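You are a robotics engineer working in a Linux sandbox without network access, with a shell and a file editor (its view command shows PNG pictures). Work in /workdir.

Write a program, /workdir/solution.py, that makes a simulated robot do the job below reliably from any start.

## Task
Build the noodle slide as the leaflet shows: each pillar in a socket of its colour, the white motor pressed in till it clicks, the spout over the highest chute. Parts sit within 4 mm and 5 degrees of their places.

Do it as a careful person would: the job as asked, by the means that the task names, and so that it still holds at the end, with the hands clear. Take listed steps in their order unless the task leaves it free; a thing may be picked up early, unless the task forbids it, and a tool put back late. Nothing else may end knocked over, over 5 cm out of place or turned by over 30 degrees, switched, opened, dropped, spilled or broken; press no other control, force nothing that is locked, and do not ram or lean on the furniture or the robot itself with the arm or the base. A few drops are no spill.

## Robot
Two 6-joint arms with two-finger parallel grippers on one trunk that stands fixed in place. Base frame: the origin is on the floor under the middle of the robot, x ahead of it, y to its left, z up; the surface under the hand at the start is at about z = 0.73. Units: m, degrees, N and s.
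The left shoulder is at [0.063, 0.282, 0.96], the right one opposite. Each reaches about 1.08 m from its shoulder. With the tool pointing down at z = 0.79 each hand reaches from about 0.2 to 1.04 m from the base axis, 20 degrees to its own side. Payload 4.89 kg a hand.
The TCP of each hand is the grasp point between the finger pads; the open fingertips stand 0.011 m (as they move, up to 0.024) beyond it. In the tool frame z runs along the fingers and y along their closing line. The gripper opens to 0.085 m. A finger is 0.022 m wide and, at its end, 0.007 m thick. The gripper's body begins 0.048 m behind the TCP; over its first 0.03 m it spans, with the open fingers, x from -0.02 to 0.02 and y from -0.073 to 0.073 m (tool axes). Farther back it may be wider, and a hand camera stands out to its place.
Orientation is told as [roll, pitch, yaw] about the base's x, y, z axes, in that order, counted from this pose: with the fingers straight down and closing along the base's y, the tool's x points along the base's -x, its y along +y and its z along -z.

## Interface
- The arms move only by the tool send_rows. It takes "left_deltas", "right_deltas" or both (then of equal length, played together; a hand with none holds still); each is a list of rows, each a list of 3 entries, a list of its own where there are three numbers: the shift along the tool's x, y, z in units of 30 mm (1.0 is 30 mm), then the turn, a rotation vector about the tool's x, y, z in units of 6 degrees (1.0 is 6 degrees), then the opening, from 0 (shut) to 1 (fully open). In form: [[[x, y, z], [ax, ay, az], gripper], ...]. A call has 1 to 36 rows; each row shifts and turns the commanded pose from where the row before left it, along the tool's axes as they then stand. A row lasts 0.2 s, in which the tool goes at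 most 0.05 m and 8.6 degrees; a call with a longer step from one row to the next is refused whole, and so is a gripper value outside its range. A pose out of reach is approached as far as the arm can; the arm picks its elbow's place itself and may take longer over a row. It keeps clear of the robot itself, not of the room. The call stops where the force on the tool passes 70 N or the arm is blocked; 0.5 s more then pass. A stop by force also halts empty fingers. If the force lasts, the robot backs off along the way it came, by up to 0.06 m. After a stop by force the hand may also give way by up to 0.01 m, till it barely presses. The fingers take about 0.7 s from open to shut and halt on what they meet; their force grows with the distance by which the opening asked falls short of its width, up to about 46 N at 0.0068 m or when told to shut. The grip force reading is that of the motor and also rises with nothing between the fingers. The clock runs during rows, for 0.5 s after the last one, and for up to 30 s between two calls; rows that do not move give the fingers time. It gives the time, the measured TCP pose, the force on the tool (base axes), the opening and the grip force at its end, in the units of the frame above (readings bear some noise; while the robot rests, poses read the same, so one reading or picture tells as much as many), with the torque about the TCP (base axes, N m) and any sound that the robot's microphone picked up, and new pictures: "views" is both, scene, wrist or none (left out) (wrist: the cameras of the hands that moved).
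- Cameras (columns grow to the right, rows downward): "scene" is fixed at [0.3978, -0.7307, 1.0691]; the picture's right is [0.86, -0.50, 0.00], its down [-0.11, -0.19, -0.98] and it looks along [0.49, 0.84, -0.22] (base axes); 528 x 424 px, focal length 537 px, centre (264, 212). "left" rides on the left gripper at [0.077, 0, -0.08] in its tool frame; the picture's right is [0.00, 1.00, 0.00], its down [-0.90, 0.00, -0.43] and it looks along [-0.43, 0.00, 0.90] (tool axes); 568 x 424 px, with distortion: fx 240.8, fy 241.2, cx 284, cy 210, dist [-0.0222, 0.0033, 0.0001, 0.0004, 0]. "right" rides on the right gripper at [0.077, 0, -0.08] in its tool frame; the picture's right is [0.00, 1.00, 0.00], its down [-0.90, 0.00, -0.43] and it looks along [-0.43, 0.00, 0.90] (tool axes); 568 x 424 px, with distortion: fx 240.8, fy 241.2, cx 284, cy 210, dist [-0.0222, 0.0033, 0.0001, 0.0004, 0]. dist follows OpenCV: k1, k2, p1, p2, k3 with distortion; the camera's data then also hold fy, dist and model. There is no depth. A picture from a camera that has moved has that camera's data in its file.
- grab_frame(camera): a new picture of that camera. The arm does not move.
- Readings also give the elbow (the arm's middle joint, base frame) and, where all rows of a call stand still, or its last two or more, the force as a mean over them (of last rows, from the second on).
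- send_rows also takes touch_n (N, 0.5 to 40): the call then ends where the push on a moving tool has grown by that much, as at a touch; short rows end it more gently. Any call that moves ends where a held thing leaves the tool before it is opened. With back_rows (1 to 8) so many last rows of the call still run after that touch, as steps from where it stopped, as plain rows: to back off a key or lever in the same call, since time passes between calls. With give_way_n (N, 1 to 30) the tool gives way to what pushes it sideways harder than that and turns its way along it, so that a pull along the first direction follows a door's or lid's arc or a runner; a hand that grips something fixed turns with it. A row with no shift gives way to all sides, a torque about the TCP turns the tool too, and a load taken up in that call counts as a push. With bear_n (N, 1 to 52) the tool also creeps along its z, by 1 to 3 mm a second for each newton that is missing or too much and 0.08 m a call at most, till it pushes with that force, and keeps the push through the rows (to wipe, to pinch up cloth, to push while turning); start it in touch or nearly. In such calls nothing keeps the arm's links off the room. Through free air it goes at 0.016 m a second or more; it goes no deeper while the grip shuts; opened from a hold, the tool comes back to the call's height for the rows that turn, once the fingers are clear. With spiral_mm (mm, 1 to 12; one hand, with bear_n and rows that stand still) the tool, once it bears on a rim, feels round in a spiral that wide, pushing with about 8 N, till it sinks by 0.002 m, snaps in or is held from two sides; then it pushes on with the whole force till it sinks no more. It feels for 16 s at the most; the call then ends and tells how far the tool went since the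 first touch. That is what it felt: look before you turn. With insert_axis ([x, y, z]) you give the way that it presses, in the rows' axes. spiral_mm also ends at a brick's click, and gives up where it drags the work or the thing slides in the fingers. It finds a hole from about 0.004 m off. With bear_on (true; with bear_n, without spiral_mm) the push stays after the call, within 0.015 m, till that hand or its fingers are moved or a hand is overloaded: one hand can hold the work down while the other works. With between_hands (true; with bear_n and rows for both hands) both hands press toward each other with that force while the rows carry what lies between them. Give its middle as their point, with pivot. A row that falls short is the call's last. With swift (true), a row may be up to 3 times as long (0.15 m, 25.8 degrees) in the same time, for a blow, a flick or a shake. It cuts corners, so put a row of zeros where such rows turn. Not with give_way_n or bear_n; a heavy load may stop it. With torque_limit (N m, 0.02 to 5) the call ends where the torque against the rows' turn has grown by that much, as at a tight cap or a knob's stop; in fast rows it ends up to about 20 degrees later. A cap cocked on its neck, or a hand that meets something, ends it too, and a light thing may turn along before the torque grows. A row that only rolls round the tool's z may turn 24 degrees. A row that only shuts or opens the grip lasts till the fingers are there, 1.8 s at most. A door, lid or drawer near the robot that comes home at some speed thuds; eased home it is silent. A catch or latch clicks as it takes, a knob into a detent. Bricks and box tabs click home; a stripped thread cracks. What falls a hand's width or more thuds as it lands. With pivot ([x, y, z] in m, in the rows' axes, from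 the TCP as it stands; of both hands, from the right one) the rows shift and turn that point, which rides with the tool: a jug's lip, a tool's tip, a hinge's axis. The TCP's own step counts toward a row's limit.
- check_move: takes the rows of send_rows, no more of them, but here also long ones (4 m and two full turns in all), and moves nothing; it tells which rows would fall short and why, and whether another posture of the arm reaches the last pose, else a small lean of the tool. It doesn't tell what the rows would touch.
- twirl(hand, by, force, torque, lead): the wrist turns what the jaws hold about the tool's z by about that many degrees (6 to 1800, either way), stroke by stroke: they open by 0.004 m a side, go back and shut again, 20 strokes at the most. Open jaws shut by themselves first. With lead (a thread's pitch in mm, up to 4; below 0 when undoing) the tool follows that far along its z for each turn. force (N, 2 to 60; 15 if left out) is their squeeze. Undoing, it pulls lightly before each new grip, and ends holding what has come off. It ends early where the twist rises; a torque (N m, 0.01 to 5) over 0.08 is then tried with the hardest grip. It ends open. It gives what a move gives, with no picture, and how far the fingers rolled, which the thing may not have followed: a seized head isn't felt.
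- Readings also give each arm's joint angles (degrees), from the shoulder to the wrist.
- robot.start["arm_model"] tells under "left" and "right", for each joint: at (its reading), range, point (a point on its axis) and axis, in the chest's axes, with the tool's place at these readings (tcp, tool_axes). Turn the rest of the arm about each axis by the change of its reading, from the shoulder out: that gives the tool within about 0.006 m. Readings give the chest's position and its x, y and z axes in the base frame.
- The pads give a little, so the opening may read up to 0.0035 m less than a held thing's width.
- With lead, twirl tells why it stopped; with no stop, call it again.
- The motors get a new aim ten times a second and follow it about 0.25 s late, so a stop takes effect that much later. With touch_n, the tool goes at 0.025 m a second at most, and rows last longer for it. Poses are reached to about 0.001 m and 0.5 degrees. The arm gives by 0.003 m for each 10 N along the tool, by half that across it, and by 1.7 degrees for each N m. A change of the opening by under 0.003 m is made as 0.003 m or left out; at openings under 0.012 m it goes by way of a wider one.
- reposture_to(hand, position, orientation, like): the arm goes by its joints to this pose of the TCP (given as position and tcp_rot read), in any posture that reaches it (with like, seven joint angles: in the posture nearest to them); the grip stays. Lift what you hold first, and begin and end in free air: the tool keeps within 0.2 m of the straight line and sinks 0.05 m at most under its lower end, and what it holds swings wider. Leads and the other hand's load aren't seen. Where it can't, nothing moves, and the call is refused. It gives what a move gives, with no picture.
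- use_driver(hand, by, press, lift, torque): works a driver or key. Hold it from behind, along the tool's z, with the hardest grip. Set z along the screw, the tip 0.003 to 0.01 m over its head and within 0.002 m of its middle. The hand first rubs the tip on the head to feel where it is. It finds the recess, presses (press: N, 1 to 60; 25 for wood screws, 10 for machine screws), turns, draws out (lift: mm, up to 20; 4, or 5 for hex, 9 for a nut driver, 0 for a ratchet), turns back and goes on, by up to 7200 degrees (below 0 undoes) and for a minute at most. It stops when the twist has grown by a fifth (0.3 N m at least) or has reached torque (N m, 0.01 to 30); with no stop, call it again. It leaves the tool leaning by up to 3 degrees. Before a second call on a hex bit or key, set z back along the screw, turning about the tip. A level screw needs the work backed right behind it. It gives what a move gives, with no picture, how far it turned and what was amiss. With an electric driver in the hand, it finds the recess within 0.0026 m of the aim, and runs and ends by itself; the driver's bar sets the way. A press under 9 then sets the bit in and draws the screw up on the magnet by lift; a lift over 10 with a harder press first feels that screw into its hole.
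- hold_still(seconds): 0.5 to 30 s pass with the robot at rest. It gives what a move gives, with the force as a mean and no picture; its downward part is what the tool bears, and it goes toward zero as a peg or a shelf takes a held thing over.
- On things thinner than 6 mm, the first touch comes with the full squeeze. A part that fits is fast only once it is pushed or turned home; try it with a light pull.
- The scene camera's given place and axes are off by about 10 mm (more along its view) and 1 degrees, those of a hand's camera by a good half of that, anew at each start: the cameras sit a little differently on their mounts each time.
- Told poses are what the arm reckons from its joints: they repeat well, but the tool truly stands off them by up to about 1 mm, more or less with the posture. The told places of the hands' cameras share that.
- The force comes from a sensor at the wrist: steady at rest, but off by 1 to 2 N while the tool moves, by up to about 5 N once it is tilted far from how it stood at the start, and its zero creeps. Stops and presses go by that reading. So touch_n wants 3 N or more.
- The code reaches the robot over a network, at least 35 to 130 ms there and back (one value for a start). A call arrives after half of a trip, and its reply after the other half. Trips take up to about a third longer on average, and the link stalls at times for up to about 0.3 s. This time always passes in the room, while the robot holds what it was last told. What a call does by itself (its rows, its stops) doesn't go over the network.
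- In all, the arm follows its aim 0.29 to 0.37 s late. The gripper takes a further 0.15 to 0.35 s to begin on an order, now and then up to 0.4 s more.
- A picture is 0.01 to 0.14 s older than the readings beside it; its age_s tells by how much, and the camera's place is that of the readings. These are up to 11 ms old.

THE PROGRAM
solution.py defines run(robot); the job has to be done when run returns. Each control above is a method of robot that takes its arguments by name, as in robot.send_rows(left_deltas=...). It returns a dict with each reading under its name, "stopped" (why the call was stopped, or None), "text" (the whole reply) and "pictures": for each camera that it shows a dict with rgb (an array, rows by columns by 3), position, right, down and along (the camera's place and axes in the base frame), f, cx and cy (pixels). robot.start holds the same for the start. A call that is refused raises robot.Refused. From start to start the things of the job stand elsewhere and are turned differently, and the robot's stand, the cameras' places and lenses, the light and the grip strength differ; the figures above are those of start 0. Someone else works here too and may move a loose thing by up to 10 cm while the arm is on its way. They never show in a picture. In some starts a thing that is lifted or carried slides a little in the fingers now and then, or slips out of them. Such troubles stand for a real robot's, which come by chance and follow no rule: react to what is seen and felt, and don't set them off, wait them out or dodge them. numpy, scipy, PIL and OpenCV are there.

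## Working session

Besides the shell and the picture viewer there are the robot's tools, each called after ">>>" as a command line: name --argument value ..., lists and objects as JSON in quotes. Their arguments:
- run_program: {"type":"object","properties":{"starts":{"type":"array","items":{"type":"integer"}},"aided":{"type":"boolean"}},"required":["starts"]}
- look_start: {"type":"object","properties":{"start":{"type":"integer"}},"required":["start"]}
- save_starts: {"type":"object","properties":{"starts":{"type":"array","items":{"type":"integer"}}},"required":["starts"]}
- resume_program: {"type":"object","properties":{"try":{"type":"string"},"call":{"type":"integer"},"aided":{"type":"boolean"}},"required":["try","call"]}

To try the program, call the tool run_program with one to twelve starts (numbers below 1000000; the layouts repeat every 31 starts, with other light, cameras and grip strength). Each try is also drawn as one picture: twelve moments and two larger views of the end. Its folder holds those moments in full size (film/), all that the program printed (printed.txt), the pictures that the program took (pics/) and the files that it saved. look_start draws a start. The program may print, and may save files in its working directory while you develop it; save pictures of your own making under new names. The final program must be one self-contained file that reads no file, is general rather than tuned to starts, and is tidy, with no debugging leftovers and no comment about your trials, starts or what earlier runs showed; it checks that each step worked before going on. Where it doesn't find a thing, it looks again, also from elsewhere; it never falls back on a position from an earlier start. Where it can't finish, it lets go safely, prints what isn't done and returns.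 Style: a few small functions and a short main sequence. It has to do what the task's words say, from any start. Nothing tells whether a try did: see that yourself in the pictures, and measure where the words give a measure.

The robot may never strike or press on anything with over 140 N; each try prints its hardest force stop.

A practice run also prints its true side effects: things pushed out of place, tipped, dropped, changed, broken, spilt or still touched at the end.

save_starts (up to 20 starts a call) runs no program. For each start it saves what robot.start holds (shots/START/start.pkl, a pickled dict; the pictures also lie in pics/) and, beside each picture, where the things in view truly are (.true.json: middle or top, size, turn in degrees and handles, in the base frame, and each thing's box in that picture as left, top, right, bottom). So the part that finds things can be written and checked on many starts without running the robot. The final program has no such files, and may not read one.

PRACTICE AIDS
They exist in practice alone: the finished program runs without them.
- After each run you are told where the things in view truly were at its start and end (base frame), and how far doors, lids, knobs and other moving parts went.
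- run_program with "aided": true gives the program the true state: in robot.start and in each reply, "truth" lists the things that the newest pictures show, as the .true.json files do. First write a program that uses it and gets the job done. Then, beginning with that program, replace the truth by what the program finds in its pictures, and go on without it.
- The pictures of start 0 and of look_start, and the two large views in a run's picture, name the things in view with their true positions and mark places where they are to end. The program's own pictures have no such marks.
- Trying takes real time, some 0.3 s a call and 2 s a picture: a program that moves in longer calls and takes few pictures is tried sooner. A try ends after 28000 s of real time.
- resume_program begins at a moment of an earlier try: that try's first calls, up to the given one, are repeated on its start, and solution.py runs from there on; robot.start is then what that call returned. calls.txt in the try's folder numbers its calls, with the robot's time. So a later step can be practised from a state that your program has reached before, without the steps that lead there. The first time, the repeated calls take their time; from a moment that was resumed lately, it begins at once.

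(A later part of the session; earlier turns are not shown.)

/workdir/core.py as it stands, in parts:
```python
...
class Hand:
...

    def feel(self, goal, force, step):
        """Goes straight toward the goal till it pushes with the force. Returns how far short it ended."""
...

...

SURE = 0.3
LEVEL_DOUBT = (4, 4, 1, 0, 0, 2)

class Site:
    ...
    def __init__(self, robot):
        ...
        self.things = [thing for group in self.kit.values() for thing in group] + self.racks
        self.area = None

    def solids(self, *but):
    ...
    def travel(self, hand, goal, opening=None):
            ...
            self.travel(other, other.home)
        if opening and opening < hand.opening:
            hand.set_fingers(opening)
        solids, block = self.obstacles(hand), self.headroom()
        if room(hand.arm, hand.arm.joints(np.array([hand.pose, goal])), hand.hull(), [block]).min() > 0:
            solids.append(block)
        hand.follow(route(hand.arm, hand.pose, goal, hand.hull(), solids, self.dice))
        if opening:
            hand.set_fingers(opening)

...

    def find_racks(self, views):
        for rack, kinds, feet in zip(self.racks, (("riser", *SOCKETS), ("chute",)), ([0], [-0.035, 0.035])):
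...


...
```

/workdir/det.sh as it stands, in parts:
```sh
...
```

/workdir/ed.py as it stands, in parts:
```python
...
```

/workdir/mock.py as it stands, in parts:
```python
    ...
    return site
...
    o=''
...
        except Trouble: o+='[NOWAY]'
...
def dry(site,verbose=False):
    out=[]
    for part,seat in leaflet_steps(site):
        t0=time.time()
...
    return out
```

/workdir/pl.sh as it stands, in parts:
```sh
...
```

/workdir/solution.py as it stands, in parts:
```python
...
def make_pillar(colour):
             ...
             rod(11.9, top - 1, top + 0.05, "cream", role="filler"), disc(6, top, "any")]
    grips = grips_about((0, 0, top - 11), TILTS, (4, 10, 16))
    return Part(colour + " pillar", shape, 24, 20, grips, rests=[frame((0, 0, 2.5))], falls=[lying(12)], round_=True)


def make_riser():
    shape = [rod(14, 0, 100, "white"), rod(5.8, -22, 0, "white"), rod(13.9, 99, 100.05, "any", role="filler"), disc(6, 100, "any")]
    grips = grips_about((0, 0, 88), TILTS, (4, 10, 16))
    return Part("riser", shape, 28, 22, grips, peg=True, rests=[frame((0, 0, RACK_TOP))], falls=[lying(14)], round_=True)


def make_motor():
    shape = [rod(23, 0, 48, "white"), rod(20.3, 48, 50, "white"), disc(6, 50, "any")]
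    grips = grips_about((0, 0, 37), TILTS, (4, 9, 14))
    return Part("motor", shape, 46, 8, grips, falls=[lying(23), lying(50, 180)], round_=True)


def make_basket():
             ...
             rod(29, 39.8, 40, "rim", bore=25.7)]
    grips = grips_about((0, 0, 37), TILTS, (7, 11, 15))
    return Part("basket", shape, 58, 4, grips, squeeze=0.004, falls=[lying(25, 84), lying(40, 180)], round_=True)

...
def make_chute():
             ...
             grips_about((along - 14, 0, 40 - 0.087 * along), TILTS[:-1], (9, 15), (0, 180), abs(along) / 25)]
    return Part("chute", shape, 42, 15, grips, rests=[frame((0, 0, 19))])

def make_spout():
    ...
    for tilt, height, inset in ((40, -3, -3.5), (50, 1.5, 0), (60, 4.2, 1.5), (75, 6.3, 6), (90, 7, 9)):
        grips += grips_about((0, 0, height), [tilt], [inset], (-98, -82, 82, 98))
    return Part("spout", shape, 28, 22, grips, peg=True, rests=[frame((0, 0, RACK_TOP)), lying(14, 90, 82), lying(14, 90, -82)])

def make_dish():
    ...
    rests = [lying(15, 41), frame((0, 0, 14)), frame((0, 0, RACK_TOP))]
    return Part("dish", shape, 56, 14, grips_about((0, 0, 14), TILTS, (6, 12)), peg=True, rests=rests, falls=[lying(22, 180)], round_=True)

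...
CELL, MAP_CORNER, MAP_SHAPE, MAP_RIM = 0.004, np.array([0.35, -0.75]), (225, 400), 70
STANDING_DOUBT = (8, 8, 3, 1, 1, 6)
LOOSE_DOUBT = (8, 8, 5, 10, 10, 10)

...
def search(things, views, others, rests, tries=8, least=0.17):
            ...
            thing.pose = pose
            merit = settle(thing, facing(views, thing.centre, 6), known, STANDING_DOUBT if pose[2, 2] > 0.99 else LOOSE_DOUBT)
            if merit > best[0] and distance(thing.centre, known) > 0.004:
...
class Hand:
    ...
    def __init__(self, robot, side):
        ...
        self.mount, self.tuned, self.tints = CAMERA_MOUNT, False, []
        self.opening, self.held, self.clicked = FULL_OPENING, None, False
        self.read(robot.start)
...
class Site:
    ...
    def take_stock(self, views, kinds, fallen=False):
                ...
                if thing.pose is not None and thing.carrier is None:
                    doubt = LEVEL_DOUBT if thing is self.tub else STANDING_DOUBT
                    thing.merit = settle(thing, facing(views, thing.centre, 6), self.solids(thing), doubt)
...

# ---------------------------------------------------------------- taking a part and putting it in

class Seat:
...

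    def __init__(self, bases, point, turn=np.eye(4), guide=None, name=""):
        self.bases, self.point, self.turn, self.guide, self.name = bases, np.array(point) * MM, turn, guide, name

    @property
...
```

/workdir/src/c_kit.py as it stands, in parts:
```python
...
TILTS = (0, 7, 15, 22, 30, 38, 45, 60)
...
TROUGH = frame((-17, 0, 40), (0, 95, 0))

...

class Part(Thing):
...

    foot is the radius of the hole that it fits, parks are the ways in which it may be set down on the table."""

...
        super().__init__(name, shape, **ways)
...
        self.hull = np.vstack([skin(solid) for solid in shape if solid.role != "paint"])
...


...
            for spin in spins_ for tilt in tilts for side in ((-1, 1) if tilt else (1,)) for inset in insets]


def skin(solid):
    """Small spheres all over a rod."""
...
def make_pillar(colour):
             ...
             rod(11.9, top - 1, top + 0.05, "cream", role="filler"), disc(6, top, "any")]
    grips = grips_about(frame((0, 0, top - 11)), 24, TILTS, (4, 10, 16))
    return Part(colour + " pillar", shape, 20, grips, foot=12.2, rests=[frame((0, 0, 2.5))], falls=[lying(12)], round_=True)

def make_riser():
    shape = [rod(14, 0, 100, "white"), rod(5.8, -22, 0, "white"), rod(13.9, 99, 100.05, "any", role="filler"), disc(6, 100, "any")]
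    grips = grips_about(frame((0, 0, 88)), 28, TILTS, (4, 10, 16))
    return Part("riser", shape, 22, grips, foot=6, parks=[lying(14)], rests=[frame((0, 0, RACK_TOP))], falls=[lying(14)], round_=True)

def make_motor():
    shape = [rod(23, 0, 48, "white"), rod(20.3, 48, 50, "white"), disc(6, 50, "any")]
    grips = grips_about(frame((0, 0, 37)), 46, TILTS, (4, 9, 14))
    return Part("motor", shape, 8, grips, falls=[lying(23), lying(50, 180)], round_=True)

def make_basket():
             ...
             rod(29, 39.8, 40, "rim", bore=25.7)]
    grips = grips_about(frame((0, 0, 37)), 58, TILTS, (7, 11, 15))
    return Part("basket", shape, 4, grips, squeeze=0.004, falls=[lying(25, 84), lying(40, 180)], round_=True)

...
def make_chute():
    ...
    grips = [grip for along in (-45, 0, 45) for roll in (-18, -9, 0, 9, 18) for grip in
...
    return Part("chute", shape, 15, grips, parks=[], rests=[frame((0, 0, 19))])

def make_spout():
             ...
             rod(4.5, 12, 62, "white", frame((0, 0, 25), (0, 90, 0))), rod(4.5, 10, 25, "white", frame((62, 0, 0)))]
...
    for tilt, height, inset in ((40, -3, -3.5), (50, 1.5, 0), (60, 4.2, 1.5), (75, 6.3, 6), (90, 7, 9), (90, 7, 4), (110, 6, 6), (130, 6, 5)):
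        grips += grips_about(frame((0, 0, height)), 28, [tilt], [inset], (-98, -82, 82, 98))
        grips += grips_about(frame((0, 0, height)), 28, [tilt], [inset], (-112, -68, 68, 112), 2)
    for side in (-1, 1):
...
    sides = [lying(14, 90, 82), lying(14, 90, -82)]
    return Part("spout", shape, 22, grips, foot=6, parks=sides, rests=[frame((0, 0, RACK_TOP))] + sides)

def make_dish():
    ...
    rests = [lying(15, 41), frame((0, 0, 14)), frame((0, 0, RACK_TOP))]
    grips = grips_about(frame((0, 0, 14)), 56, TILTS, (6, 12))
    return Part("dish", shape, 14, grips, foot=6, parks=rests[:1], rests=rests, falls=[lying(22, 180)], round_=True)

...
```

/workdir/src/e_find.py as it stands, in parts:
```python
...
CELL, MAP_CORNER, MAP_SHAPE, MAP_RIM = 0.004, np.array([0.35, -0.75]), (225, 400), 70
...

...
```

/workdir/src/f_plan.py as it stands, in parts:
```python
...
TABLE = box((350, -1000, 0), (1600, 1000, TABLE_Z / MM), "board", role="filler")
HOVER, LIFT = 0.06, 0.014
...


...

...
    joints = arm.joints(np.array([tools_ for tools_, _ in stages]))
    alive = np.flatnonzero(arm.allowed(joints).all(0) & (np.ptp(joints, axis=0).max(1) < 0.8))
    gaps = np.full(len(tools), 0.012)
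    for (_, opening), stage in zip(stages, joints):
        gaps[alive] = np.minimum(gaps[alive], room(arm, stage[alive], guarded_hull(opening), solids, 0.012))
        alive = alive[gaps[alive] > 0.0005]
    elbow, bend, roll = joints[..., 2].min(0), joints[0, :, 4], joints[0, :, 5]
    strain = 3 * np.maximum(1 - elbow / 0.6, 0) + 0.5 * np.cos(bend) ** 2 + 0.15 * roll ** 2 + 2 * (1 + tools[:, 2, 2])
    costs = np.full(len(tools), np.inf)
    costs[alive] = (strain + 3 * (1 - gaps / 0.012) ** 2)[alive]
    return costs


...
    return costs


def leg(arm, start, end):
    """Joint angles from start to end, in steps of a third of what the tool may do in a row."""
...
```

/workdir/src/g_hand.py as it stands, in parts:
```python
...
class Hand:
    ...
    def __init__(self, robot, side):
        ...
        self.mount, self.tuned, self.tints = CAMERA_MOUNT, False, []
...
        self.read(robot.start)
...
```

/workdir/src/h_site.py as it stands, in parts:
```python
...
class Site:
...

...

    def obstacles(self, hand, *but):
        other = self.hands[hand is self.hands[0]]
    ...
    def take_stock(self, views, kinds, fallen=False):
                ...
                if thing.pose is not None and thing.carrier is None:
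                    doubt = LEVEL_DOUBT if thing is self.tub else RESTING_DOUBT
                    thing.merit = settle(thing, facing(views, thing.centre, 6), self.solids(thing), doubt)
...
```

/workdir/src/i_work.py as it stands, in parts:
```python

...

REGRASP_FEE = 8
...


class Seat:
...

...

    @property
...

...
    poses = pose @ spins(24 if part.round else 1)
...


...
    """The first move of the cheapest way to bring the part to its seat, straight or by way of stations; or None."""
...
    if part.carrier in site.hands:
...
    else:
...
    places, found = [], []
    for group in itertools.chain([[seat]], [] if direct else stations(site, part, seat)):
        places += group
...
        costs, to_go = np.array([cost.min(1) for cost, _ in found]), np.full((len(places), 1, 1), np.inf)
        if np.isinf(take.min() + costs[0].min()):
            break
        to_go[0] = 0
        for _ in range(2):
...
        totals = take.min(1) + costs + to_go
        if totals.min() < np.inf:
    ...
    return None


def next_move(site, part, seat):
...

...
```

```bash
cd /workdir && python - <<'EOF'
from ed import *
cut('src/c_kit.py','class Part(Thing):','def skin(solid):','''class Part(Thing):
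    """A thing to be built in: how deep it goes into its seat, how to grip it and how hard.

    foot is the radius of the hole that it fits, parks are the ways in which it may be set down on the table."""

    def __init__(self, name, shape, depth, grips, squeeze=FULL_OPENING, foot=None, parks=(np.eye(4),), **ways):
        super().__init__(name, shape, **ways)
        self.depth, self.squeeze, self.foot, self.parks = depth * MM, squeeze, foot, parks
        self.hull = np.vstack([skin(solid) for solid in shape if solid.role != "paint"])
        grips = np.array(grips, GRIP)
        fitting = np.ones(len(grips), bool)
        for width, (slack, back) in itertools.product(set(grips["width"]), ((0.006, 0), (0.018, 0), (0.018, 0.015), (0.018, 0.03))):
            hull = hand_hull(width + slack) - (0, 0, back, 0)
            fitting &= (grips["width"] != width) | (clearance(carried(grips["pose"], hull[:, :3]), hull[:, 3], shape, 0.005) > 0.001)
        self.grips = grips[fitting]


def grips_about(anchor, width, tilts, insets, spins_=(0,), fee=0):
    """Grips whose fingers lean about the closing line and reach past the anchor (a pose) by the insets."""
    return [(anchor @ frame(turn=(0, 0, spin)) @ frame(turn=(0, side * tilt, 0)) @ TOOL_DOWN @ frame((0, 0, inset - fingertip(width * MM) / MM)),
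             width * MM, fee + (tilt / 35) ** 2 + (side * tilt >= 45) + (max(insets) - inset) / 8)
            for spin in spins_ for tilt in tilts for side in ((-1, 1) if tilt else (1,)) for inset in insets]


''')
sub('src/c_kit.py','SLACKS = (0.018, 0.008)\n','GRIP = np.dtype([("pose", float, (4, 4)), ("width", float), ("fee", float)])  # the tool on a part, and how poor that is\n',
'grips_about((0, 0, top - 11), TILTS','grips_about(frame((0, 0, top - 11)), 24, TILTS','shape, 24, 20, grips','shape, 20, grips',
'grips_about((0, 0, 88), TILTS','grips_about(frame((0, 0, 88)), 28, TILTS','"riser", shape, 28, 22','"riser", shape, 22',
'grips_about((0, 0, 37), TILTS, (4, 9, 14))','grips_about(frame((0, 0, 37)), 46, TILTS, (4, 9, 14))','shape, 46, 8,','shape, 8,',
'grips_about((0, 0, 37), TILTS, (7, 11, 15))','grips_about(frame((0, 0, 37)), 58, TILTS, (7, 11, 15))','shape, 58, 4,','shape, 4,',
'grips_about((along - 14, 0, 40 - 0.087 * along), (0, 15, 30, 45), (10, 15), (0, 180), abs(along) / 25, roll)]',
'grips_about(frame((along - 14, 0, 40 - 0.087 * along), (roll, 0, 0)), 42, (0, 15, 30, 45), (10, 15), (0, 180),\n                         abs(along) / 25 + (roll / 10) ** 2)]','shape, 42, 15,','shape, 15,',
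'''    grips = [grip for spin in (-25, 0, 25) for grip in grips_about((0, 0, 24), (0, 15, 30, 45), (8, 14), (spin, spin + 180), abs(spin) / 20)]
''','''    grips = grips_about(frame((0, 0, 24)), 28, (0, 15, 30, 45), (8, 14), (0, 180))
    grips += grips_about(frame((0, 0, 24)), 28, (0, 15, 30, 45), (8, 14), (-155, -25, 25, 155), 1.2)
''','grips_about((0, 0, height), [tilt], [inset], (-98','grips_about(frame((0, 0, height)), 28, [tilt], [inset], (-98',
'''grips_about((0, 0, height), [tilt], [inset], (-112, -68, 68, 112), 2)
''','''grips_about(frame((0, 0, height)), 28, [tilt], [inset], (-112, -68, 68, 112), 2)
    for side in (-1, 1):
        grips += grips_about(frame((2, 0, 7), (90 * side, 0, 0)), 58, (0, 15, 30), [7], (0, 180), 8)
''','"spout", shape, 28, 22','"spout", shape, 22','grips_about((0, 0, 14), TILTS','grips_about(frame((0, 0, 14)), 56, TILTS','"dish", shape, 56, 14','"dish", shape, 14')
sub('src/e_find.py','STANDING_DOUBT = (8, 8, 3, 1, 1, 6)\nLOOSE_DOUBT = (8, 8, 5, 10, 10, 10)','RESTING_DOUBT = (8, 8, 0.5, 0.5, 0.5, 6)','STANDING_DOUBT if pose[2, 2] > 0.99 else LOOSE_DOUBT','RESTING_DOUBT')
sub('src/h_site.py','else STANDING_DOUBT','else RESTING_DOUBT')
cut('src/f_plan.py','def grip_costs(','def leg(','''def tool_costs(arm, tools, width, slack, rise, solids):
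    """The cost of taking a part or leaving it at each pose of the tool; inf where that can't be."""
    stages = [(tools, width + slack), (tools, width), (shifted(tools, rise * UP), width),
              (backed(tools, HOVER), width + slack), (backed(tools, HOVER / 2), width + slack)]
    joints = arm.joints(np.array([tools_ for tools_, _ in stages]))
    alive = np.flatnonzero(arm.allowed(joints).all(0) & (np.ptp(joints, axis=0).max(1) < 0.8))
    gaps = np.full(len(tools), 0.012)
    for (_, opening), stage in zip(stages, joints):
        gaps[alive] = np.minimum(gaps[alive], room(arm, stage[alive], guarded_hull(opening), solids, 0.012))
        alive = alive[gaps[alive] > 0.0005]
    elbow, bend, roll = joints[..., 2].min(0), joints[0, :, 4], joints[0, :, 5]
    strain = 3 * np.maximum(1 - elbow / 0.6, 0) + 0.5 * np.cos(bend) ** 2 + 0.15 * roll ** 2 + 2 * (1 + tools[:, 2, 2])
    costs = np.full(len(tools), np.inf)
    costs[alive] = (strain + 3 * (1 - gaps / 0.012) ** 2)[alive]
    return costs


def grip_costs(arm, part, poses, grips, slack, solids):
    """The cost of each grip for each pose of the part."""
    costs = np.empty((len(poses), len(grips)))
    for width in set(grips["width"]):
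        tools = (poses[:, None] @ grips["pose"][grips["width"] == width]).reshape(-1, 4, 4)
        costs[:, grips["width"] == width] = tool_costs(arm, tools, width, slack, part.depth + LIFT, solids).reshape(len(poses), -1)
    return costs


''')
sub('src/f_plan.py','HOVER, LIFT = 0.06, 0.014\n','HOVER, LIFT = 0.06, 0.014\nSLACKS = (0.018, 0.008)  # by how much the open fingers are wider than the part: as a rule, and in tight places\n')
cut('src/i_work.py','def options(site','def leaflet_steps','''def options(site, part, pose, grips, slack, solids=None):
    """The costs of the grips by hand and, if the part is round, by its turn; and the poses of the tool."""
    poses = pose @ spins(24 if part.round else 1)
    costs = [grip_costs(hand.arm, part, poses, grips, slack, solids or site.obstacles(hand, part)) for hand in site.hands]
    return np.array(costs), poses[:, None] @ grips["pose"]


def plan(site, part, seat, slack, direct):
    """The first move of the cheapest way to bring the part to its seat, straight or by way of stations; or None."""
    grips = part.grips
    if part.carrier in site.hands:
        grips = np.append(np.array((np.linalg.inv(part.local), part.carrier.span, np.inf), GRIP), grips)
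        take, starts = np.full((2, 1, len(grips)), np.inf), (part.pose @ grips["pose"])[None]
        take[site.hands.index(part.carrier), 0, 0] = 0
    else:
        take, starts = options(site, part, part.pose, grips, slack)
        take += grips["fee"]
    places, found = [], []
    for group in itertools.chain([[seat]], [] if direct else stations(site, part, seat)):
        places += group
        found += [options(site, part, place.pose, grips, slack) for place in group]
        costs, to_go = np.array([cost.min(1) for cost, _ in found]), np.full((len(places), 1, 1), np.inf)
        if np.isinf(take.min() + costs[0].min()):
            break
        to_go[0] = 0
        for _ in range(2):
            to_go[1:] = REGRASP_FEE + (costs[1:] + grips["fee"] + (costs + to_go).min(0)).min((1, 2), keepdims=True)
        totals = take.min(1) + costs + to_go
        if totals.min() < np.inf:
            place, side, grip = np.unravel_index(totals.argmin(), totals.shape)
            start, (cost, tools) = starts[take[side, :, grip].argmin(), grip], found[place]
            return Move(site.hands[side], np.linalg.inv(part.pose) @ start, grips["width"][grip], slack,
                        tools[cost[side, :, grip].argmin(), grip], places[place])
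    return None


def next_move(site, part, seat):
    """The simplest plan there is for filling the seat, or None. Loose twins stand in for each other, the farthest first."""
    twins = [part] + [thing for thing in site.loose() if thing.name == part.name and thing is not part and seat.final and not part.carrier]
    poses = sorted((twin.pose for twin in twins), key=lambda pose: -pose[0, 3])
    for direct, slack, first in itertools.product((True, False), SLACKS, range(len(twins))):
        for twin, pose in zip(twins, poses[first:] + poses[:first]):
            twin.pose = pose
        move = plan(site, part, seat, slack, direct)
        if move:
            return move
    return None


def in_the_way(site, part, seat):
    """A loose part that keeps the arms from this one or from its seat, and a place to put it aside."""
    loose = [thing for thing in site.loose() if thing is not part]
    for pose, slack in itertools.product((seat.pose, part.pose), SLACKS):
        costs, tools = options(site, part, pose, part.grips, slack, site.solids(part, *loose))
        blocked = np.array([np.isinf(options(site, part, pose, part.grips, slack, thing.solids)[0]) for thing in loose])
        totals = costs + part.grips["fee"] + 2 * REGRASP_FEE * blocked.sum(0)
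        side, turn, grip = np.unravel_index(totals.argmin(), totals.shape)
        for thing in sorted(itertools.compress(loose, blocked[..., side, turn, grip] & (totals.min() < np.inf)), key=lambda thing: -thing.centre[2]):
            for station in itertools.chain.from_iterable(stations(site, thing, None)):
                cost = tool_costs(site.hands[side].arm, tools[turn, [grip]], part.grips["width"][grip], slack,
                                  part.depth + LIFT, posed(station.pose, thing.shape))
                if cost < costs[side, turn, grip] + 0.1 and plan(site, thing, station, SLACKS[0], True):
                    return thing, station
    raise Trouble("no grip reaches both the part and its seat")


''')
sub('src/i_work.py','''# ---------------------------------------------------------------- taking a part and putting it in
''','''# ---------------------------------------------------------------- choosing the next move

REGRASP_FEE = 8
Move = namedtuple("Move", "hand grip width slack tool target")  # grip: the tool on the part; tool: its pose at the target

''','''    def __init__(self, bases, point, turn=np.eye(4), guide=None, name=""):
        self.bases, self.point, self.turn, self.guide, self.name = bases, np.array(point) * MM, turn, guide, name
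''','''    def __init__(self, bases, point, turn=np.eye(4), guide=None, final=False):
        self.bases, self.point, self.turn, self.guide, self.final = bases, np.array(point) * MM, turn, guide, final
''')
cut('src/i_work.py','def leaflet_steps',None,'''def leaflet_steps(site):
    """The parts and their seats, in the leaflet's order."""
    kit, tub = site.kit, site.tub
    (lower, upper), (post,) = kit["riser"], kit["black"]
    steps = [(kit["basket"][0], [tub], (*BASKET_RING, TUB_FLOOR), 0), (kit["motor"][0], [tub], (*MOTOR_RING, TUB_FLOOR), 0)]
    for (colour, flow), chute in zip(FLOW.items(), kit["chute"]):
        steps += [(pillar, [tub], (*place, TUB_FLOOR), 0) for pillar, place in zip(kit[colour], SOCKETS[colour])]
        steps.append((chute, kit[colour], (0, 0, PILLAR_LENGTH[colour]), flow))
    steps += [(lower, kit["motor"], (0, 0, 50), 0), (upper, [lower], (0, 0, 100), 0), (kit["spout"][0], [upper], (0, 0, 100), 0),
              (post, [tub], (*SOCKETS["black"][0], TUB_FLOOR), 0), (kit["dish"][0], [post], (0, 0, PILLAR_LENGTH["black"]), 0)]
    return [(part, Seat(bases, point, frame(turn=turn * UP), tub, final=True)) for part, bases, point, turn in steps]
''')
sub('src/h_site.py','''    def obstacles(self''','''    def loose(self):
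        return [thing for thing in self.things if isinstance(thing, Part) and thing.pose is not None and thing.carrier is None]

    def obstacles(self''')
sub('src/g_hand.py','self.opening, self.held, self.clicked = FULL_OPENING, None, False','self.opening, self.held, self.span, self.clicked = FULL_OPENING, None, None, False')
cut('mock.py','def dry(site',None,'''def bring(site,part,seat,depth=0):
    o=''
    for n in range(12):
        M=next_move(site,part,seat)
        if M is None:
            th,st=in_the_way(site,part,seat);o+='{'+th.name[:3]+bring(site,th,st)+'}';continue
        hand=M.hand;a=part.pose@M.grip;tilt=lambda T:round(angle(T[:3,2],-UP));target=M.target
        o+=('~' if M.slack<.01 else '')+f'{hand.side[0]}{tilt(a)}/{tilt(M.tool)}'+('' if target.final else '>'+(target.bases[0].name[:7] if target.bases else 'table')+'>')
        hand.pose=shifted(a,(part.depth+LIFT)*UP);part.pose=hand.pose@np.linalg.inv(M.grip);hand.held=part;part.ride(hand);hand.width=M.width
        try: route(hand.arm,hand.pose,shifted(M.tool,(part.depth+LIFT)*UP),hand.hull(),site.obstacles(hand),site.dice)
        except Trouble: o+='[NOWAY]'
        hand.held=None;part.ride(None);part.pose=M.tool@np.linalg.inv(M.grip)
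        if target is seat: return o
def dry(site,verbose=False):
    out=[]
    for part,seat in leaflet_steps(site):
        t0=time.time()
        try: o=bring(site,part,seat)
        except Trouble: o='FAIL';part.pose=seat.pose
        part.ride(site.tub);dt=time.time()-t0
        out.append(part.name[:3]+':'+o+(f'({dt:.0f}s)' if dt>10 else ''))
    return out
''')
EOF
sh det.sh; sh pl.sh
```

```text
0 BAD [] cpu 13
1 BAD [] cpu 13
2 BAD [] cpu 13
3 BAD [] cpu 13
4 BAD [] bla30 cpu 14
5 BAD ['chu5/174d'] bla28 blu27 whi31 red30 red29 chu25 cpu 13
6 BAD [] mot31 cpu 13
7 BAD [] bla30 blu31 yel32 cpu 13
8 BAD [] cpu 14
9 BAD [] cpu 12
10 BAD [] bla32 chu29 cpu 13
12 BAD [] lea28 red20 cpu 13
13 BAD [] cpu 13
17 BAD [] red25 cpu 13
19 BAD ['chu5'] cpu 12
23 BAD [] cpu 13
29 BAD [] cpu 12
30 BAD [] cpu 12
0 spo:r40/50>riser>l0/0(11s) 25
1 17
2 spo:r40/50>riser>l0/0 24
3 spo:r40/50>black p>r15/15 23
4 ris:r60/60 13
5 spo:r40/50>riser>l0/0(10s) 24
6 spo:r8/8>table>l40/50>riser>l0/0(25s) 41
7 spo:r40/50>black p>r30/30(10s) 25
8 15
9 15
10 spo:r0/90>black p>r30/30(13s) 29
12 red:{blur7/7>pillar >}r38/38 spo:{blar15/15>pillar >}r40/40>table>l40/50>riser>l15/15(20s) 39
13 spo:l40/50>riser>l0/0(11s) 24
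17 spo:r40/50>riser>l0/0(12s) 28
19 spo:r40/40>table>l40/50>riser>l0/0(25s) 41
23 spo:r50/40>black p>l45/45 23
29 red:{blar0/0>table>}{blur0/0>pillar >}r30/30(13s) spo:r50/40>black p>l15/15 38
30 red:{blar7/7>table>}{blur7/7>table>}{blur7/7>table>}{whir0/0>table>}{whir15/15>table>}{risr0/0>pillar >}{risr0/0>pillar >}r45/45>pillar >r15/15(29s) spo:l50/40>black p>l45/45(10s) 53
```

```bash
cd /workdir && cat > src/j_build.py <<'EOF'


# ---------------------------------------------------------------- taking a part and putting it in

NEAR_DOUBT = (4, 4, 0.5, 0.5, 0.5, 3)
HELD_DOUBT = (3, 0.7, 3, 1, 4, 1)
BASE_DOUBT = (1.5, 1.5, 0.3, 0, 0, 0.5)
SEATED_DOUBT = (2, 2, 2, 2, 2, 2)
OVERSHOOT = 0.005


def sight(site, part, views):
    """Fits a loose part to close pictures, or gives it up as lost."""
    planned = part.pose
    if settle(part, views, site.solids(part), NEAR_DOUBT, (10, 6, 3, 2, 2)) < SURE_CLOSE:
        site.lose(part)
        raise Trouble("it is not where it was")
    if length(carried(planned, part.middle) - part.centre) > 0.006 or length(turn_between(planned, part.pose)) > 5:
        raise Trouble("it stands otherwise than planned for")


def take(site, part, move):
    """Grips the part, aiming by pictures on the way, and lifts it clear."""
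    hand, opening = move.hand, move.width + move.slack
    site.travel(hand, backed(part.pose @ move.grip, HOVER), opening)
    views = [hand.picture()]
    sight(site, part, views)
    hand.adjust(backed(part.pose @ move.grip, HOVER))
    try:
        if hand.feel(part.pose @ move.grip, 6, 0.005) > 0.004:
            raise Trouble("the fingers met something")
        sight(site, part, views + [hand.picture()])
        hand.adjust(part.pose @ move.grip)
        hand.set_fingers(max(move.width - part.squeeze, 0))
        if abs(hand.width - move.width) > 0.004:
            raise Trouble("the fingers did not close on it")
    except Trouble:
        hand.withdraw(opening)
        raise
    hand.held, hand.span, hand.slack = part, move.width, move.slack
    part.ride(hand)
    if hand.feel(shifted(hand.pose, (part.depth + LIFT) * UP), 30, 0.005) > 0.008:
        raise Trouble("it did not come free")
    check_hold(site, hand, hand.picture())


def check_hold(site, hand, view):
    """Finds how the held part sits in the fingers."""
    part = hand.held
    if abs(hand.width - hand.span) > 0.006:
        site.lose(part)
        raise Trouble("it has left the fingers")
    fit(part, [view], site.solids(part), HELD_DOUBT, (10, 6, 3, 2, 2), np.linalg.inv(part.local))


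def check_bases(site, seat, views):
    """Fits what the seat belongs to."""
    for base in [site.tub] * seat.final + [base for base in seat.bases if base is not site.tub]:
        fit(base, views, site.solids(base), BASE_DOUBT)


def line_up(site, hand, seat):
    """Brings the held part just over its seat, by pictures. Returns the pose of the tool that seats it."""
    part = hand.held
    for _ in range(4):
        view = hand.picture()
        check_hold(site, hand, view)
        check_bases(site, seat, [view])
        goal = seat.goal(part) @ np.linalg.inv(part.local)
        turn, aside = length(turn_between(hand.pose, goal)), length(goal[:2, 3] - hand.pose[:2, 3])
        if turn > 10 or aside > 0.015:
            raise Trouble("it has shifted")
        hand.adjust(shifted(goal, (part.depth + 0.6 * LIFT) * UP))
        if turn < 1.5 and aside < 0.003:
            break
    return goal


def insert(site, hand, seat):
    """Lowers the held part into its seat; where it lands on the rim, it aims anew and then feels for the hole."""
    part = hand.held
    for attempt in range(4):
        goal, unloaded = line_up(site, hand, seat), hand.force
        hand.feel(shifted(goal, -OVERSHOOT * UP), 14 if seat.bases and part.depth > 0.005 else 5, 0.002)
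        margin = max(0.004, 0.4 * part.depth)
        if attempt and hand.pose[2, 3] > goal[2, 3] + margin:
            hand.bear_down(12, 10, spiral_mm=3 + attempt)
        hand.ease(unloaded)
        if hand.pose[2, 3] < goal[2, 3] + margin:
            return
        hand.move(shifted(hand.pose, (goal[2, 3] + part.depth + LIFT - hand.pose[2, 3]) * UP), 0.005)
    raise Trouble("it does not go in")


def press_home(hand):
    """Presses down, harder each time, till a click is heard."""
    unloaded = hand.force
    for force in (30, 42, 52):
        if not hand.clicked:
            hand.bear_down(force, 10)
    hand.ease(unloaded)


def sits_well(site, part, seat, views):
    """Whether the pictures show the part on its seat."""
    check_bases(site, seat, views)
    merit = settle(part, views, site.solids(part), SEATED_DOUBT)
    shift, turn = seat.miss(part)
    return merit > SURE_CLOSE and shift < 3 and turn < 3.5


def put(site, move):
    """Carries the held part to its target, seats it, lets go and checks it."""
    hand, part, seat = move.hand, move.hand.held, move.target
    site.travel(hand, shifted(move.tool, (part.depth + LIFT) * UP))
    hand.clicked = False
    insert(site, hand, seat)
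    if part.name == "motor" and seat.final:
        press_home(hand)
    hand.let_go()
    part.pose, views = seat.goal(part), [hand.picture()]
    while not sits_well(site, part, seat, views):
        if len(views) == 3:
            site.lose(part)
            raise Trouble("it does not sit right")
        views.append(site.look_at([hand] + site.hands, part, 0.15, views))
    if seat.final:
        part.pose = seat.goal(part)
        part.ride(site.tub)


def bring(site, part, seat):
    """Gets the part onto the seat, whatever it takes."""
    troubles = []
    while len(troubles) < 8:
        try:
            if part.pose is None:
                site.find(part)
            move = next_move(site, part, seat)
            if move is None:
                bring(site, *in_the_way(site, part, seat))
            elif part.carrier is not move.hand:
                take(site, part, move)
            else:
                put(site, move)
                if move.target is seat:
                    return
        except Trouble as trouble:
            troubles.append(trouble)
            print(f"{part.name}: {trouble}")
    raise Trouble(f"the {part.name} could not be placed")


def run(robot):
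    site = Site(robot)
    site.get_acquainted(robot.start)
    for part, seat in leaflet_steps(site):
        bring(site, part, seat)
    for hand in site.hands:
        site.travel(hand, hand.home)
EOF
python - <<'EOF'
from ed import *
cut('src/g_hand.py','    def feel(self',None,'''    def adjust(self, goal):
        """Moves to a goal nearby, unless the tool is as good as there."""
        for _ in range(2):
            if length(goal[:3, 3] - self.pose[:3, 3]) > 0.0006 or length(turn_between(self.pose, goal)) > 0.3:
                self.move(goal, 0.005)

    def feel(self, goal, force, step):
        """Goes straight toward the goal till it pushes with the force. Returns how far short it ended."""
        self.send(self.line(goal, step), touch_n=force)
        return length(goal[:3, 3] - self.pose[:3, 3])

    def bear_down(self, force, rows, **options):
        self.send([self.pose] * rows, bear_n=force, insert_axis=(-self.pose[2, :3]).tolist(), **options)

    def ease(self, unloaded):
        """Gives way till the force is as it was in free air."""
        for _ in range(4):
            if length(self.force - unloaded) > 4:
                self.send([shifted(self.pose, 0.0002 * (self.force - unloaded))] * 2)

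    def set_fingers(self, opening):
        self.opening = opening
        if abs(opening - self.width) > 0.002:
            self.send([self.pose] * 5)

    def hull(self):
        """Spheres that fill the hand and what it holds, in the tool's frame."""
        hull = guarded_hull(self.width)
        if self.held:
            hull = np.vstack([hull, np.c_[carried(self.held.local, self.held.hull[:, :3]), self.held.hull[:, 3]]])
        return hull

    def withdraw(self, opening):
        """Opens the fingers and draws them back."""
        self.set_fingers(opening)
        self.move(backed(self.pose, HOVER), 0.01)

    def let_go(self):
        part, self.held = self.held, None
        part.ride(None)
        self.withdraw(self.span + self.slack)
''')
sub('src/g_hand.py','self.opening, self.held, self.span, self.clicked = FULL_OPENING, None, None, False','self.opening, self.clicked = FULL_OPENING, False\n        self.held = self.span = self.slack = None')
sub('src/h_site.py','''        if opening and opening < hand.opening:
            hand.set_fingers(opening)
        solids, block = self.obstacles(hand), self.headroom()
        if room(hand.arm, hand.arm.joints(np.array([hand.pose, goal])), hand.hull(), [block]).min() > 0:
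            solids.append(block)
        hand.follow(route(hand.arm, hand.pose, goal, hand.hull(), solids, self.dice))
''','''        solids, block, hull = self.obstacles(hand), self.headroom(), hand.hull()
        if opening and opening < hand.width:
            hand.set_fingers(opening)
            hull = hand.hull()
        if room(hand.arm, hand.arm.joints(np.array([hand.pose, goal])), hull, [block]).min() > 0:
            solids.append(block)
        hand.follow(route(hand.arm, hand.pose, goal, hull, solids, self.dice))
''','SURE = 0.3\n','SURE, SURE_CLOSE = 0.3, 0.25\n','self.area = None\n','self.area = self.lost_at = None\n',
'''    def find_racks(''','''    def lose(self, part):
        self.lost_at = part.centre * (1, 1, 0) + (TABLE_Z + 0.03) * UP
        if part.carrier in self.hands:
            part.carrier.held = None
        part.pose = None

    def find(self, part):
        """Looks for a lost part, first round where it was last and then all over."""
        views = []
        if self.lost_at is not None:
            hands = sorted(self.hands, key=lambda hand: length(hand.pose[:3, 3] - self.lost_at))
            for _ in range(4):
                views.append(self.look(hands, self.lost_at + 0.08 * RING[::4], 0.22, views))
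            search([part], views, self.solids(), part.rests + part.falls, least=SURE)
        if part.pose is None:
            self.survey(views, fallen=True)
        if part.pose is None:
            raise Trouble("it is not to be found")

    def find_racks(''')
EOF
cat > d_run.py <<'EOF'
import pickle,time,resource,sys
np.set_printoptions(precision=1,suppress=True,linewidth=200)
G=globals();LOG=[];STATE={};CALLS=[0]
def wrap(owner,name):
    def deco(f):
        old=getattr(owner,name) if owner else G[name]
        new=lambda *a,**k:f(old,*a,**k)
        setattr(owner,name,new) if owner else G.__setitem__(name,new)
    return deco
def say(*a): print(*a,end=' ',flush=True)
def snap(site):
    return dict(things=[(t.local,None if t.carrier is None else getattr(t.carrier,'side','tub')) for t in site.things],area=site.area,
      hands=[dict(mount=h.mount,pose=h.pose,width=h.width,opening=h.opening,span=h.span,slack=h.slack,tints=[np.median(np.vstack(h.tints[:9]),0)[None]]*9 if h.tints else []) for h in site.hands])
@wrap(Hand,'picture')
def _(old,h):
    p=h.robot.grab_frame(camera=h.side)['pictures'][h.side];CALLS[0]+=1;v=View(p,h);v.n=CALLS[0]
    LOG.append(dict(n=v.n,side=h.side,fn=sys._getframe(2).f_code.co_name,part=STATE.get('part'),**snap(STATE['site'])));return v
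@wrap(Hand,'read')
def _(old,h,r):
    old(h,r)
    if r is h.robot.start: return
    CALLS[0]+=1;STATE['t']=r['time_s']
    if r['stopped'] and 'as was asked' not in r['stopped']: say(f"\n  !#{CALLS[0]}",r['stopped'][:150],'F',h.force,'w',round(h.width*1e3,1))
    if 'heard' in r['text']: say(f"<#{CALLS[0]}",r['text'][r['text'].index('heard'):].split('\n')[0][:60],'>')
@wrap(None,'settle')
def _(old,t,V,*a):
    p=t.pose;m=old(t,V,*a);fn=sys._getframe(2).f_code.co_name
    if fn in('sight','sits_well'): say(f"{fn[:3]}#{V[-1].n}:{m*100:.0f}/{length(carried(p,t.middle)-t.centre)[0]*1e3:.1f}/{length(turn_between(p,t.pose)):.0f}d")
    return m
@wrap(None,'fit')
def _(old,t,V,*a,**k):
    p=t.pose;m=old(t,V,*a,**k);fn=sys._getframe(2).f_code.co_name
    if fn=='check_hold':
        T=t.carrier.pose;d=np.linalg.inv(T)@t.pose@np.linalg.inv(p)@T
        say(f"hold#{V[-1].n}:{m*100:.0f}",(d[:3,3]*1e3).round(1),turn_between(np.eye(4),d).round(1))
    if fn=='check_bases': say(f"{t.name[:3]}:{m*100:.0f}/{length((t.pose-p)[:3,3])*1e3:.1f}")
    return m
@wrap(Hand,'feel')
def _(old,h,g,f,s):
    r=old(h,g,f,s);say(f"feel{f}:{r*1e3:.1f}");return r
@wrap(Hand,'bear_down')
def _(old,h,f,*a,**k):
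    p=h.pose;old(h,f,*a,**k);say(f"bear{f}",(h.pose-p)[:3,3]*1e3,'F',h.force)
@wrap(Seat,'miss')
def _(old,s,p):
    r=old(s,p);say('miss%.1f/%.1f'%r);return r
@wrap(None,'take')
def _(old,site,part,m):
    STATE['part']=site.things.index(part);STATE.setdefault('marks',{})[CALLS[0]]=snap(site)
    say(f"\n#{CALLS[0]} {STATE['t']:.0f}s {part.name} {m.hand.side[0]}{angle((part.pose@m.grip)[:3,2],-UP):.0f}/{angle(m.tool[:3,2],-UP):.0f}",part.centre*1e3,'' if m.target.final else 'STATION');old(site,part,m);say('w%.1f'%(m.hand.width*1e3))
@wrap(None,'put')
def _(old,site,m): say('\n    put');old(site,m)
@wrap(Site,'get_acquainted')
def _(old,site,start):
    STATE['site']=site;old(site,start)
    pickle.dump([(t.name,t.pose) for t in site.things],open('lay.pkl','wb'))
    say(*[f"{t.name[:3]}{int(getattr(t,'merit',0)*100) if t.pose is not None else '--'}" for t in site.things])
_run=run
import builtins
def print(*a,**k):
    if 'end' in k: builtins.print(*a,**k,file=STATE['f'])
    else: builtins.print('\n  ***',*a,file=STATE['f'],flush=True);builtins.print(f"#{CALLS[0]}",*a)
def run(robot):
    STATE['f']=open('log.txt','w');t0=time.time()
    try: _run(robot)
    finally:
        pickle.dump(dict(log=LOG,marks=STATE.get('marks'),start={k:v for k,v in robot.start.items() if k!='pictures'}),open('log.pkl','wb'))
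        print('cpu',round(time.process_time()),'real',round(time.time()-t0),'MB',resource.getrusage(0).ru_maxrss//1024)
EOF
python build.py d_run.py && python -m pyflakes core.py 2>/dev/null | head
```

```text
1555 lines
```

>>> run_program --starts '[0,11,14,15]' --aided true

```text
start 0: the program crashed; ended at 665 s after 292 calls; force stops 0; side effects: none; picture: runs/012_start0/film.png
truly, at the start (base frame, m): noodle slide tub middle [0.783, 0.184, 0.748], turned 6.0 degrees; blue-banded pillar middle [0.874, -0.065, 0.83], turned -90.0 degrees; blue-banded pillar middle [0.874, -0.245, 0.83], turned -90.0 degrees; bamboo chute middle [0.72, 0.461, 0.768], turned -91.0 degrees; white-banded pillar middle [0.798, -0.065, 0.807], turned -90.0 degrees; white-banded pillar middle [0.874, -0.185, 0.807], turned -90.0 degrees; bamboo chute middle [0.79, 0.46, 0.768], turned -91.0 degrees; yellow-banded pillar middle [0.722, -0.125, 0.783], turned -90.0 degrees; yellow-banded pillar middle [0.722, -0.245, 0.783], turned -90.0 degrees; bamboo chute middle [0.86, 0.459, 0.768], turned -91.0 degrees; red-banded pillar middle [0.99, -0.203, 0.755], turned 65.0 degrees; red-banded pillar middle [0.98, -0.268, 0.755], turned 67.0 degrees; bamboo chute middle [0.93, 0.459, 0.768], turned -91.0 degrees; riser pipe middle [0.798, -0.125, 0.798], turned -90.0 degrees; riser pipe middle [0.798, -0.245, 0.798], turned -90.0 degrees; noodle basket middle [0.638, 0.556, 0.75], turned 35.0 degrees
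truly, at the end (base frame, m): noodle slide tub middle [0.732, 0.226, 0.748], turned 14.0 degrees; blue-banded pillar middle [0.874, -0.065, 0.83], turned -90.0 degrees; blue-banded pillar middle [0.874, -0.245, 0.83], turned -90.0 degrees; bamboo chute middle [0.699, 0.482, 0.768], turned -76.0 degrees; white-banded pillar middle [0.798, -0.065, 0.807], turned -90.0 degrees; white-banded pillar middle [0.874, -0.185, 0.807], turned -90.0 degrees; bamboo chute middle [0.767, 0.498, 0.768], turned -76.0 degrees; yellow-banded pillar middle [0.743, 0.141, 0.79], turned -32.0 degrees; yellow-banded pillar middle [0.812, 0.156, 0.791], turned -51.0 degrees; bamboo chute middle [0.823, 0.135, 0.854], turned -62.0 degrees; red-banded pillar middle [0.687, 0.184, 0.767], turned 52.0 degrees; red-banded pillar middle [0.67, 0.252, 0.767], turned 123.0 degrees; bamboo chute middle [0.683, 0.2, 0.809], turned 104.0 degrees; riser pipe middle [0.798, -0.125, 0.798], turned -90.0 degrees; riser pipe middle [0.798, -0.245, 0.798], turned -90.0 degrees; noodle basket middle [0.657, 0.303, 0.762], turned -41.0 degrees
#232 chute: it does not sit right
#292 chute: what it goes on is not found
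#292 chute: what it goes on is not found
#292 chute: what it goes on is not found
#292 chute: what it goes on is not found
#292 chute: what it goes on is not found
#292 chute: what it goes on is not found
#292 chute: what it goes on is not found
#292 cpu 50 real 838 MB 285
Traceback (most recent call last):
  File "solution.py", line 1552, in run
    try: _run(robot)
         ~~~~^^^^^^^
  File "solution.py", line 1483, in run
    bring(site, part, seat)
    ~~~~~^^^^^^^^^^^^^^^^^^
  File "solution.py", line 1476, in bring
    raise Trouble(f"the {part.name} could not be placed")
<run_path>.Trouble: the chute could not be placed

start 11: the program crashed; ended at 1555 s after 639 calls; force stops 0; side effects: slide blue1 is still touched; picture: runs/012_start11/film.png
truly, at the start (base frame, m): noodle slide tub middle [0.71, 0.075, 0.748], turned -90.0 degrees; blue-banded pillar middle [0.832, -0.143, 0.83], turned -87.0 degrees; blue-banded pillar middle [0.842, -0.323, 0.83], turned -87.0 degrees; bamboo chute middle [0.667, 0.372, 0.768], turned -77.0 degrees; white-banded pillar middle [0.756, -0.147, 0.807], turned -87.0 degrees; white-banded pillar middle [0.839, -0.263, 0.807], turned -87.0 degrees; bamboo chute middle [0.735, 0.388, 0.768], turned -77.0 degrees; yellow-banded pillar middle [0.684, -0.211, 0.783], turned -87.0 degrees; yellow-banded pillar middle [0.69, -0.331, 0.783], turned -87.0 degrees; bamboo chute middle [0.804, 0.403, 0.768], turned -77.0 degrees; red-banded pillar middle [0.581, -0.415, 0.755], turned 165.0 degrees; red-banded pillar middle [0.662, -0.4, 0.755], turned -158.0 degrees; bamboo chute middle [0.872, 0.419, 0.768], turned -77.0 degrees; riser pipe middle [0.76, -0.207, 0.798], turned -87.0 degrees; riser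 pipe middle [0.766, -0.327, 0.798], turned -87.0 degrees; noodle basket middle [0.561, 0.299, 0.75], turned -83.0 degrees
truly, at the end (base frame, m): noodle slide tub middle [0.711, 0.075, 0.748], turned -90.0 degrees; blue-banded pillar middle [0.832, -0.143, 0.83], turned -87.0 degrees; blue-banded pillar middle [0.801, -0.002, 0.867], turned 30.0 degrees; bamboo chute middle [0.667, 0.372, 0.768], turned -77.0 degrees; white-banded pillar middle [0.741, -0.04, 0.814], turned -86.0 degrees; white-banded pillar middle [0.671, -0.04, 0.814], turned 47.0 degrees; bamboo chute middle [0.725, -0.04, 0.903], turned 180.0 degrees; yellow-banded pillar middle [0.625, 0.015, 0.79], turned -57.0 degrees; yellow-banded pillar middle [0.626, 0.085, 0.79], turned 3.0 degrees; bamboo chute middle [0.626, 0.032, 0.856], turned 90.0 degrees; red-banded pillar middle [0.751, 0.13, 0.767], turned -164.0 degrees; red-banded pillar middle [0.681, 0.13, 0.767], turned -142.0 degrees; bamboo chute middle [0.697, 0.13, 0.809], turned 0.0 degrees; riser pipe middle [0.76, -0.207, 0.798], turned -87.0 degrees; riser pipe middle [0.766, -0.327, 0.798], turned -87.0 degrees; noodle basket middle [0.804, 0.13, 0.762], turned -52.0 degrees
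#266 white pillar: it does not go in
#304 white pillar: it does not go in
#408 blue pillar: it does not go in
#441 blue pillar: it does not go in
#477 blue pillar: it does not go in
#508 blue pillar: it does not go in
#540 blue pillar: it does not go in
#575 blue pillar: it does not go in
#606 blue pillar: it does not go in
#639 blue pillar: it does not go in
#639 cpu 42 real 3068 MB 225
Traceback (most recent call last):
  File "solution.py", line 1552, in run
    try: _run(robot)
         ~~~~^^^^^^^
  File "solution.py", line 1483, in run
    bring(site, part, seat)
    ~~~~~^^^^^^^^^^^^^^^^^^
  File "solution.py", line 1476, in bring
    raise Trouble(f"the {part.name} could not be placed")
<run_path>.Trouble: the blue pillar could not be placed

start 14: the program crashed; ended at 1485 s after 632 calls; force stops 1, the hardest at 93 N; side effects: none; picture: runs/012_start14/film.png
truly, at the start (base frame, m): noodle slide tub middle [0.746, 0.061, 0.748], turned -84.0 degrees; blue-banded pillar middle [0.889, -0.154, 0.83], turned -88.0 degrees; blue-banded pillar middle [0.896, -0.334, 0.83], turned -88.0 degrees; bamboo chute middle [0.71, 0.385, 0.768], turned -76.0 degrees; white-banded pillar middle [0.814, -0.157, 0.807], turned -88.0 degrees; white-banded pillar middle [0.894, -0.274, 0.807], turned -88.0 degrees; bamboo chute middle [0.778, 0.401, 0.768], turned -76.0 degrees; yellow-banded pillar middle [0.74, -0.22, 0.783], turned -88.0 degrees; yellow-banded pillar middle [0.744, -0.34, 0.783], turned -88.0 degrees; bamboo chute middle [0.846, 0.418, 0.768], turned -76.0 degrees; red-banded pillar middle [0.836, -0.442, 0.755], turned 160.0 degrees; red-banded pillar middle [0.993, -0.049, 0.755], turned -133.0 degrees; bamboo chute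 middle [0.914, 0.434, 0.768], turned -76.0 degrees; riser pipe middle [0.816, -0.217, 0.798], turned -88.0 degrees; riser pipe middle [0.82, -0.337, 0.798], turned -88.0 degrees; noodle basket middle [0.608, 0.304, 0.75], turned -8.0 degrees
truly, at the end (base frame, m): noodle slide tub middle [0.746, 0.061, 0.748], turned -84.0 degrees; blue-banded pillar middle [0.889, -0.154, 0.83], turned -88.0 degrees; blue-banded pillar middle [0.896, -0.334, 0.83], turned -88.0 degrees; bamboo chute middle [0.771, -0.015, 0.815], turned 146.0 degrees; white-banded pillar middle [0.793, -0.053, 0.815], turned -73.0 degrees; white-banded pillar middle [0.719, -0.058, 0.814], turned 62.0 degrees; bamboo chute middle [0.739, 0.019, 0.804], turned 153.0 degrees; yellow-banded pillar middle [0.666, -0.008, 0.791], turned -72.0 degrees; yellow-banded pillar middle [0.658, 0.062, 0.791], turned 11.0 degrees; bamboo chute middle [0.66, 0.009, 0.857], turned 97.0 degrees; red-banded pillar middle [0.779, 0.12, 0.767], turned -163.0 degrees; red-banded pillar middle [0.71, 0.112, 0.767], turned -137.0 degrees; bamboo chute middle [0.726, 0.114, 0.809], turned 6.0 degrees; riser pipe middle [0.816, -0.217, 0.798], turned -88.0 degrees; riser pipe middle [0.82, -0.337, 0.798], turned -88.0 degrees; noodle basket middle [0.833, 0.126, 0.762], turned 44.0 degrees
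#272 white pillar: it does not go in
#303 white pillar: it does not go in
#363 chute: it does not sit right
#448 chute: it does not sit right
#451 chute: the left hand did not arrive: out of reach
#452 chute: the left hand did not arrive: stopped in row 2 (left hand): the force on the tool passed its limit at 93 N (the readings are from after the stop); the commanded pose is now the measured one
#513 chute: it is not to be found
#572 chute: it is not to be found
#632 chute: no grip reaches both the part and its seat
#632 chute: no grip reaches both the part and its seat
#632 cpu 118 real 1864 MB 339
Traceback (most recent call last):
  File "solution.py", line 1552, in run
    try: _run(robot)
         ~~~~^^^^^^^
  File "solution.py", line 1483, in run
    bring(site, part, seat)
    ~~~~~^^^^^^^^^^^^^^^^^^
  File "solution.py", line 1476, in bring
    raise Trouble(f"the {part.name} could not be placed")
<run_path>.Trouble: the chute could not be placed

start 15: the program crashed; ended at 734 s after 362 calls; force stops 1, the hardest at 82 N; side effects: slide chute0 is still touched; picture: runs/012_start15/film.png
truly, at the start (base frame, m): noodle slide tub middle [0.67, 0.11, 0.748], turned -90.0 degrees; blue-banded pillar middle [0.774, -0.115, 0.83], turned -90.0 degrees; blue-banded pillar middle [0.774, -0.295, 0.83], turned -90.0 degrees; bamboo chute middle [0.611, 0.438, 0.768], turned -85.0 degrees; white-banded pillar middle [0.698, -0.115, 0.807], turned -90.0 degrees; white-banded pillar middle [0.774, -0.235, 0.807], turned -90.0 degrees; bamboo chute middle [0.681, 0.444, 0.768], turned -85.0 degrees; yellow-banded pillar middle [0.622, -0.175, 0.783], turned -90.0 degrees; yellow-banded pillar middle [0.622, -0.295, 0.783], turned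 -90.0 degrees; bamboo chute middle [0.751, 0.45, 0.768], turned -85.0 degrees; red-banded pillar middle [0.881, 0.08, 0.755], turned 22.0 degrees; red-banded pillar middle [0.877, -0.226, 0.755], turned 103.0 degrees; bamboo chute middle [0.821, 0.456, 0.768], turned -85.0 degrees; riser pipe middle [0.698, -0.175, 0.798], turned -90.0 degrees; riser pipe middle [0.698, -0.295, 0.798], turned -90.0 degrees; noodle basket middle [0.52, 0.323, 0.75], turned -126.0 degrees
truly, at the end (base frame, m): noodle slide tub middle [0.676, 0.11, 0.748], turned -88.0 degrees; blue-banded pillar middle [0.764, 0.113, 0.838], turned -31.0 degrees; blue-banded pillar middle [0.771, 0.043, 0.838], turned -9.0 degrees; bamboo chute middle [0.777, 0.092, 0.951], turned -95.0 degrees; white-banded pillar middle [0.711, -0.004, 0.814], turned -88.0 degrees; white-banded pillar middle [0.641, -0.007, 0.814], turned -133.0 degrees; bamboo chute middle [0.695, -0.004, 0.903], turned -177.0 degrees; yellow-banded pillar middle [0.593, 0.046, 0.79], turned -73.0 degrees; yellow-banded pillar middle [0.591, 0.116, 0.79], turned 3.0 degrees; bamboo chute middle [0.593, 0.063, 0.856], turned 92.0 degrees; red-banded pillar middle [0.644, 0.164, 0.767], turned 24.0 degrees; red-banded pillar middle [0.714, 0.166, 0.767], turned 59.0 degrees; bamboo chute middle [0.66, 0.165, 0.809], turned 2.0 degrees; riser pipe middle [0.698, -0.175, 0.798], turned -90.0 degrees; riser pipe middle [0.698, -0.295, 0.798], turned -90.0 degrees; noodle basket middle [0.767, 0.168, 0.762], turned -139.0 degrees
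#294 blue pillar: no free way for the arm
#347 chute: it does not sit right
#348 chute: the left hand did not arrive: out of reach
#349 chute: the left hand did not arrive: out of reach
#354 chute: the left hand did not arrive: stopped in row 4 (left hand): the held thing left the tool; the commanded pose is now the measured one
#357 chute: the left hand did not arrive: out of reach
#358 chute: the left hand did not arrive: stopped in row 3 (left hand): the force on the tool passed its limit at 82 N (the readings are from after the stop); the commanded pose is now the measured one
#361 chute: the left hand did not arrive: out of reach
#362 chute: the left hand did not arrive: out of reach
#362 cpu 39 real 996 MB 225
Traceback (most recent call last):
  File "solution.py", line 1552, in run
    try: _run(robot)
         ~~~~^^^^^^^
  File "solution.py", line 1483, in run
    bring(site, part, seat)
    ~~~~~^^^^^^^^^^^^^^^^^^
  File "solution.py", line 1476, in bring
    raise Trouble(f"the {part.name} could not be placed")
<run_path>.Trouble: the chute could not be placed
```

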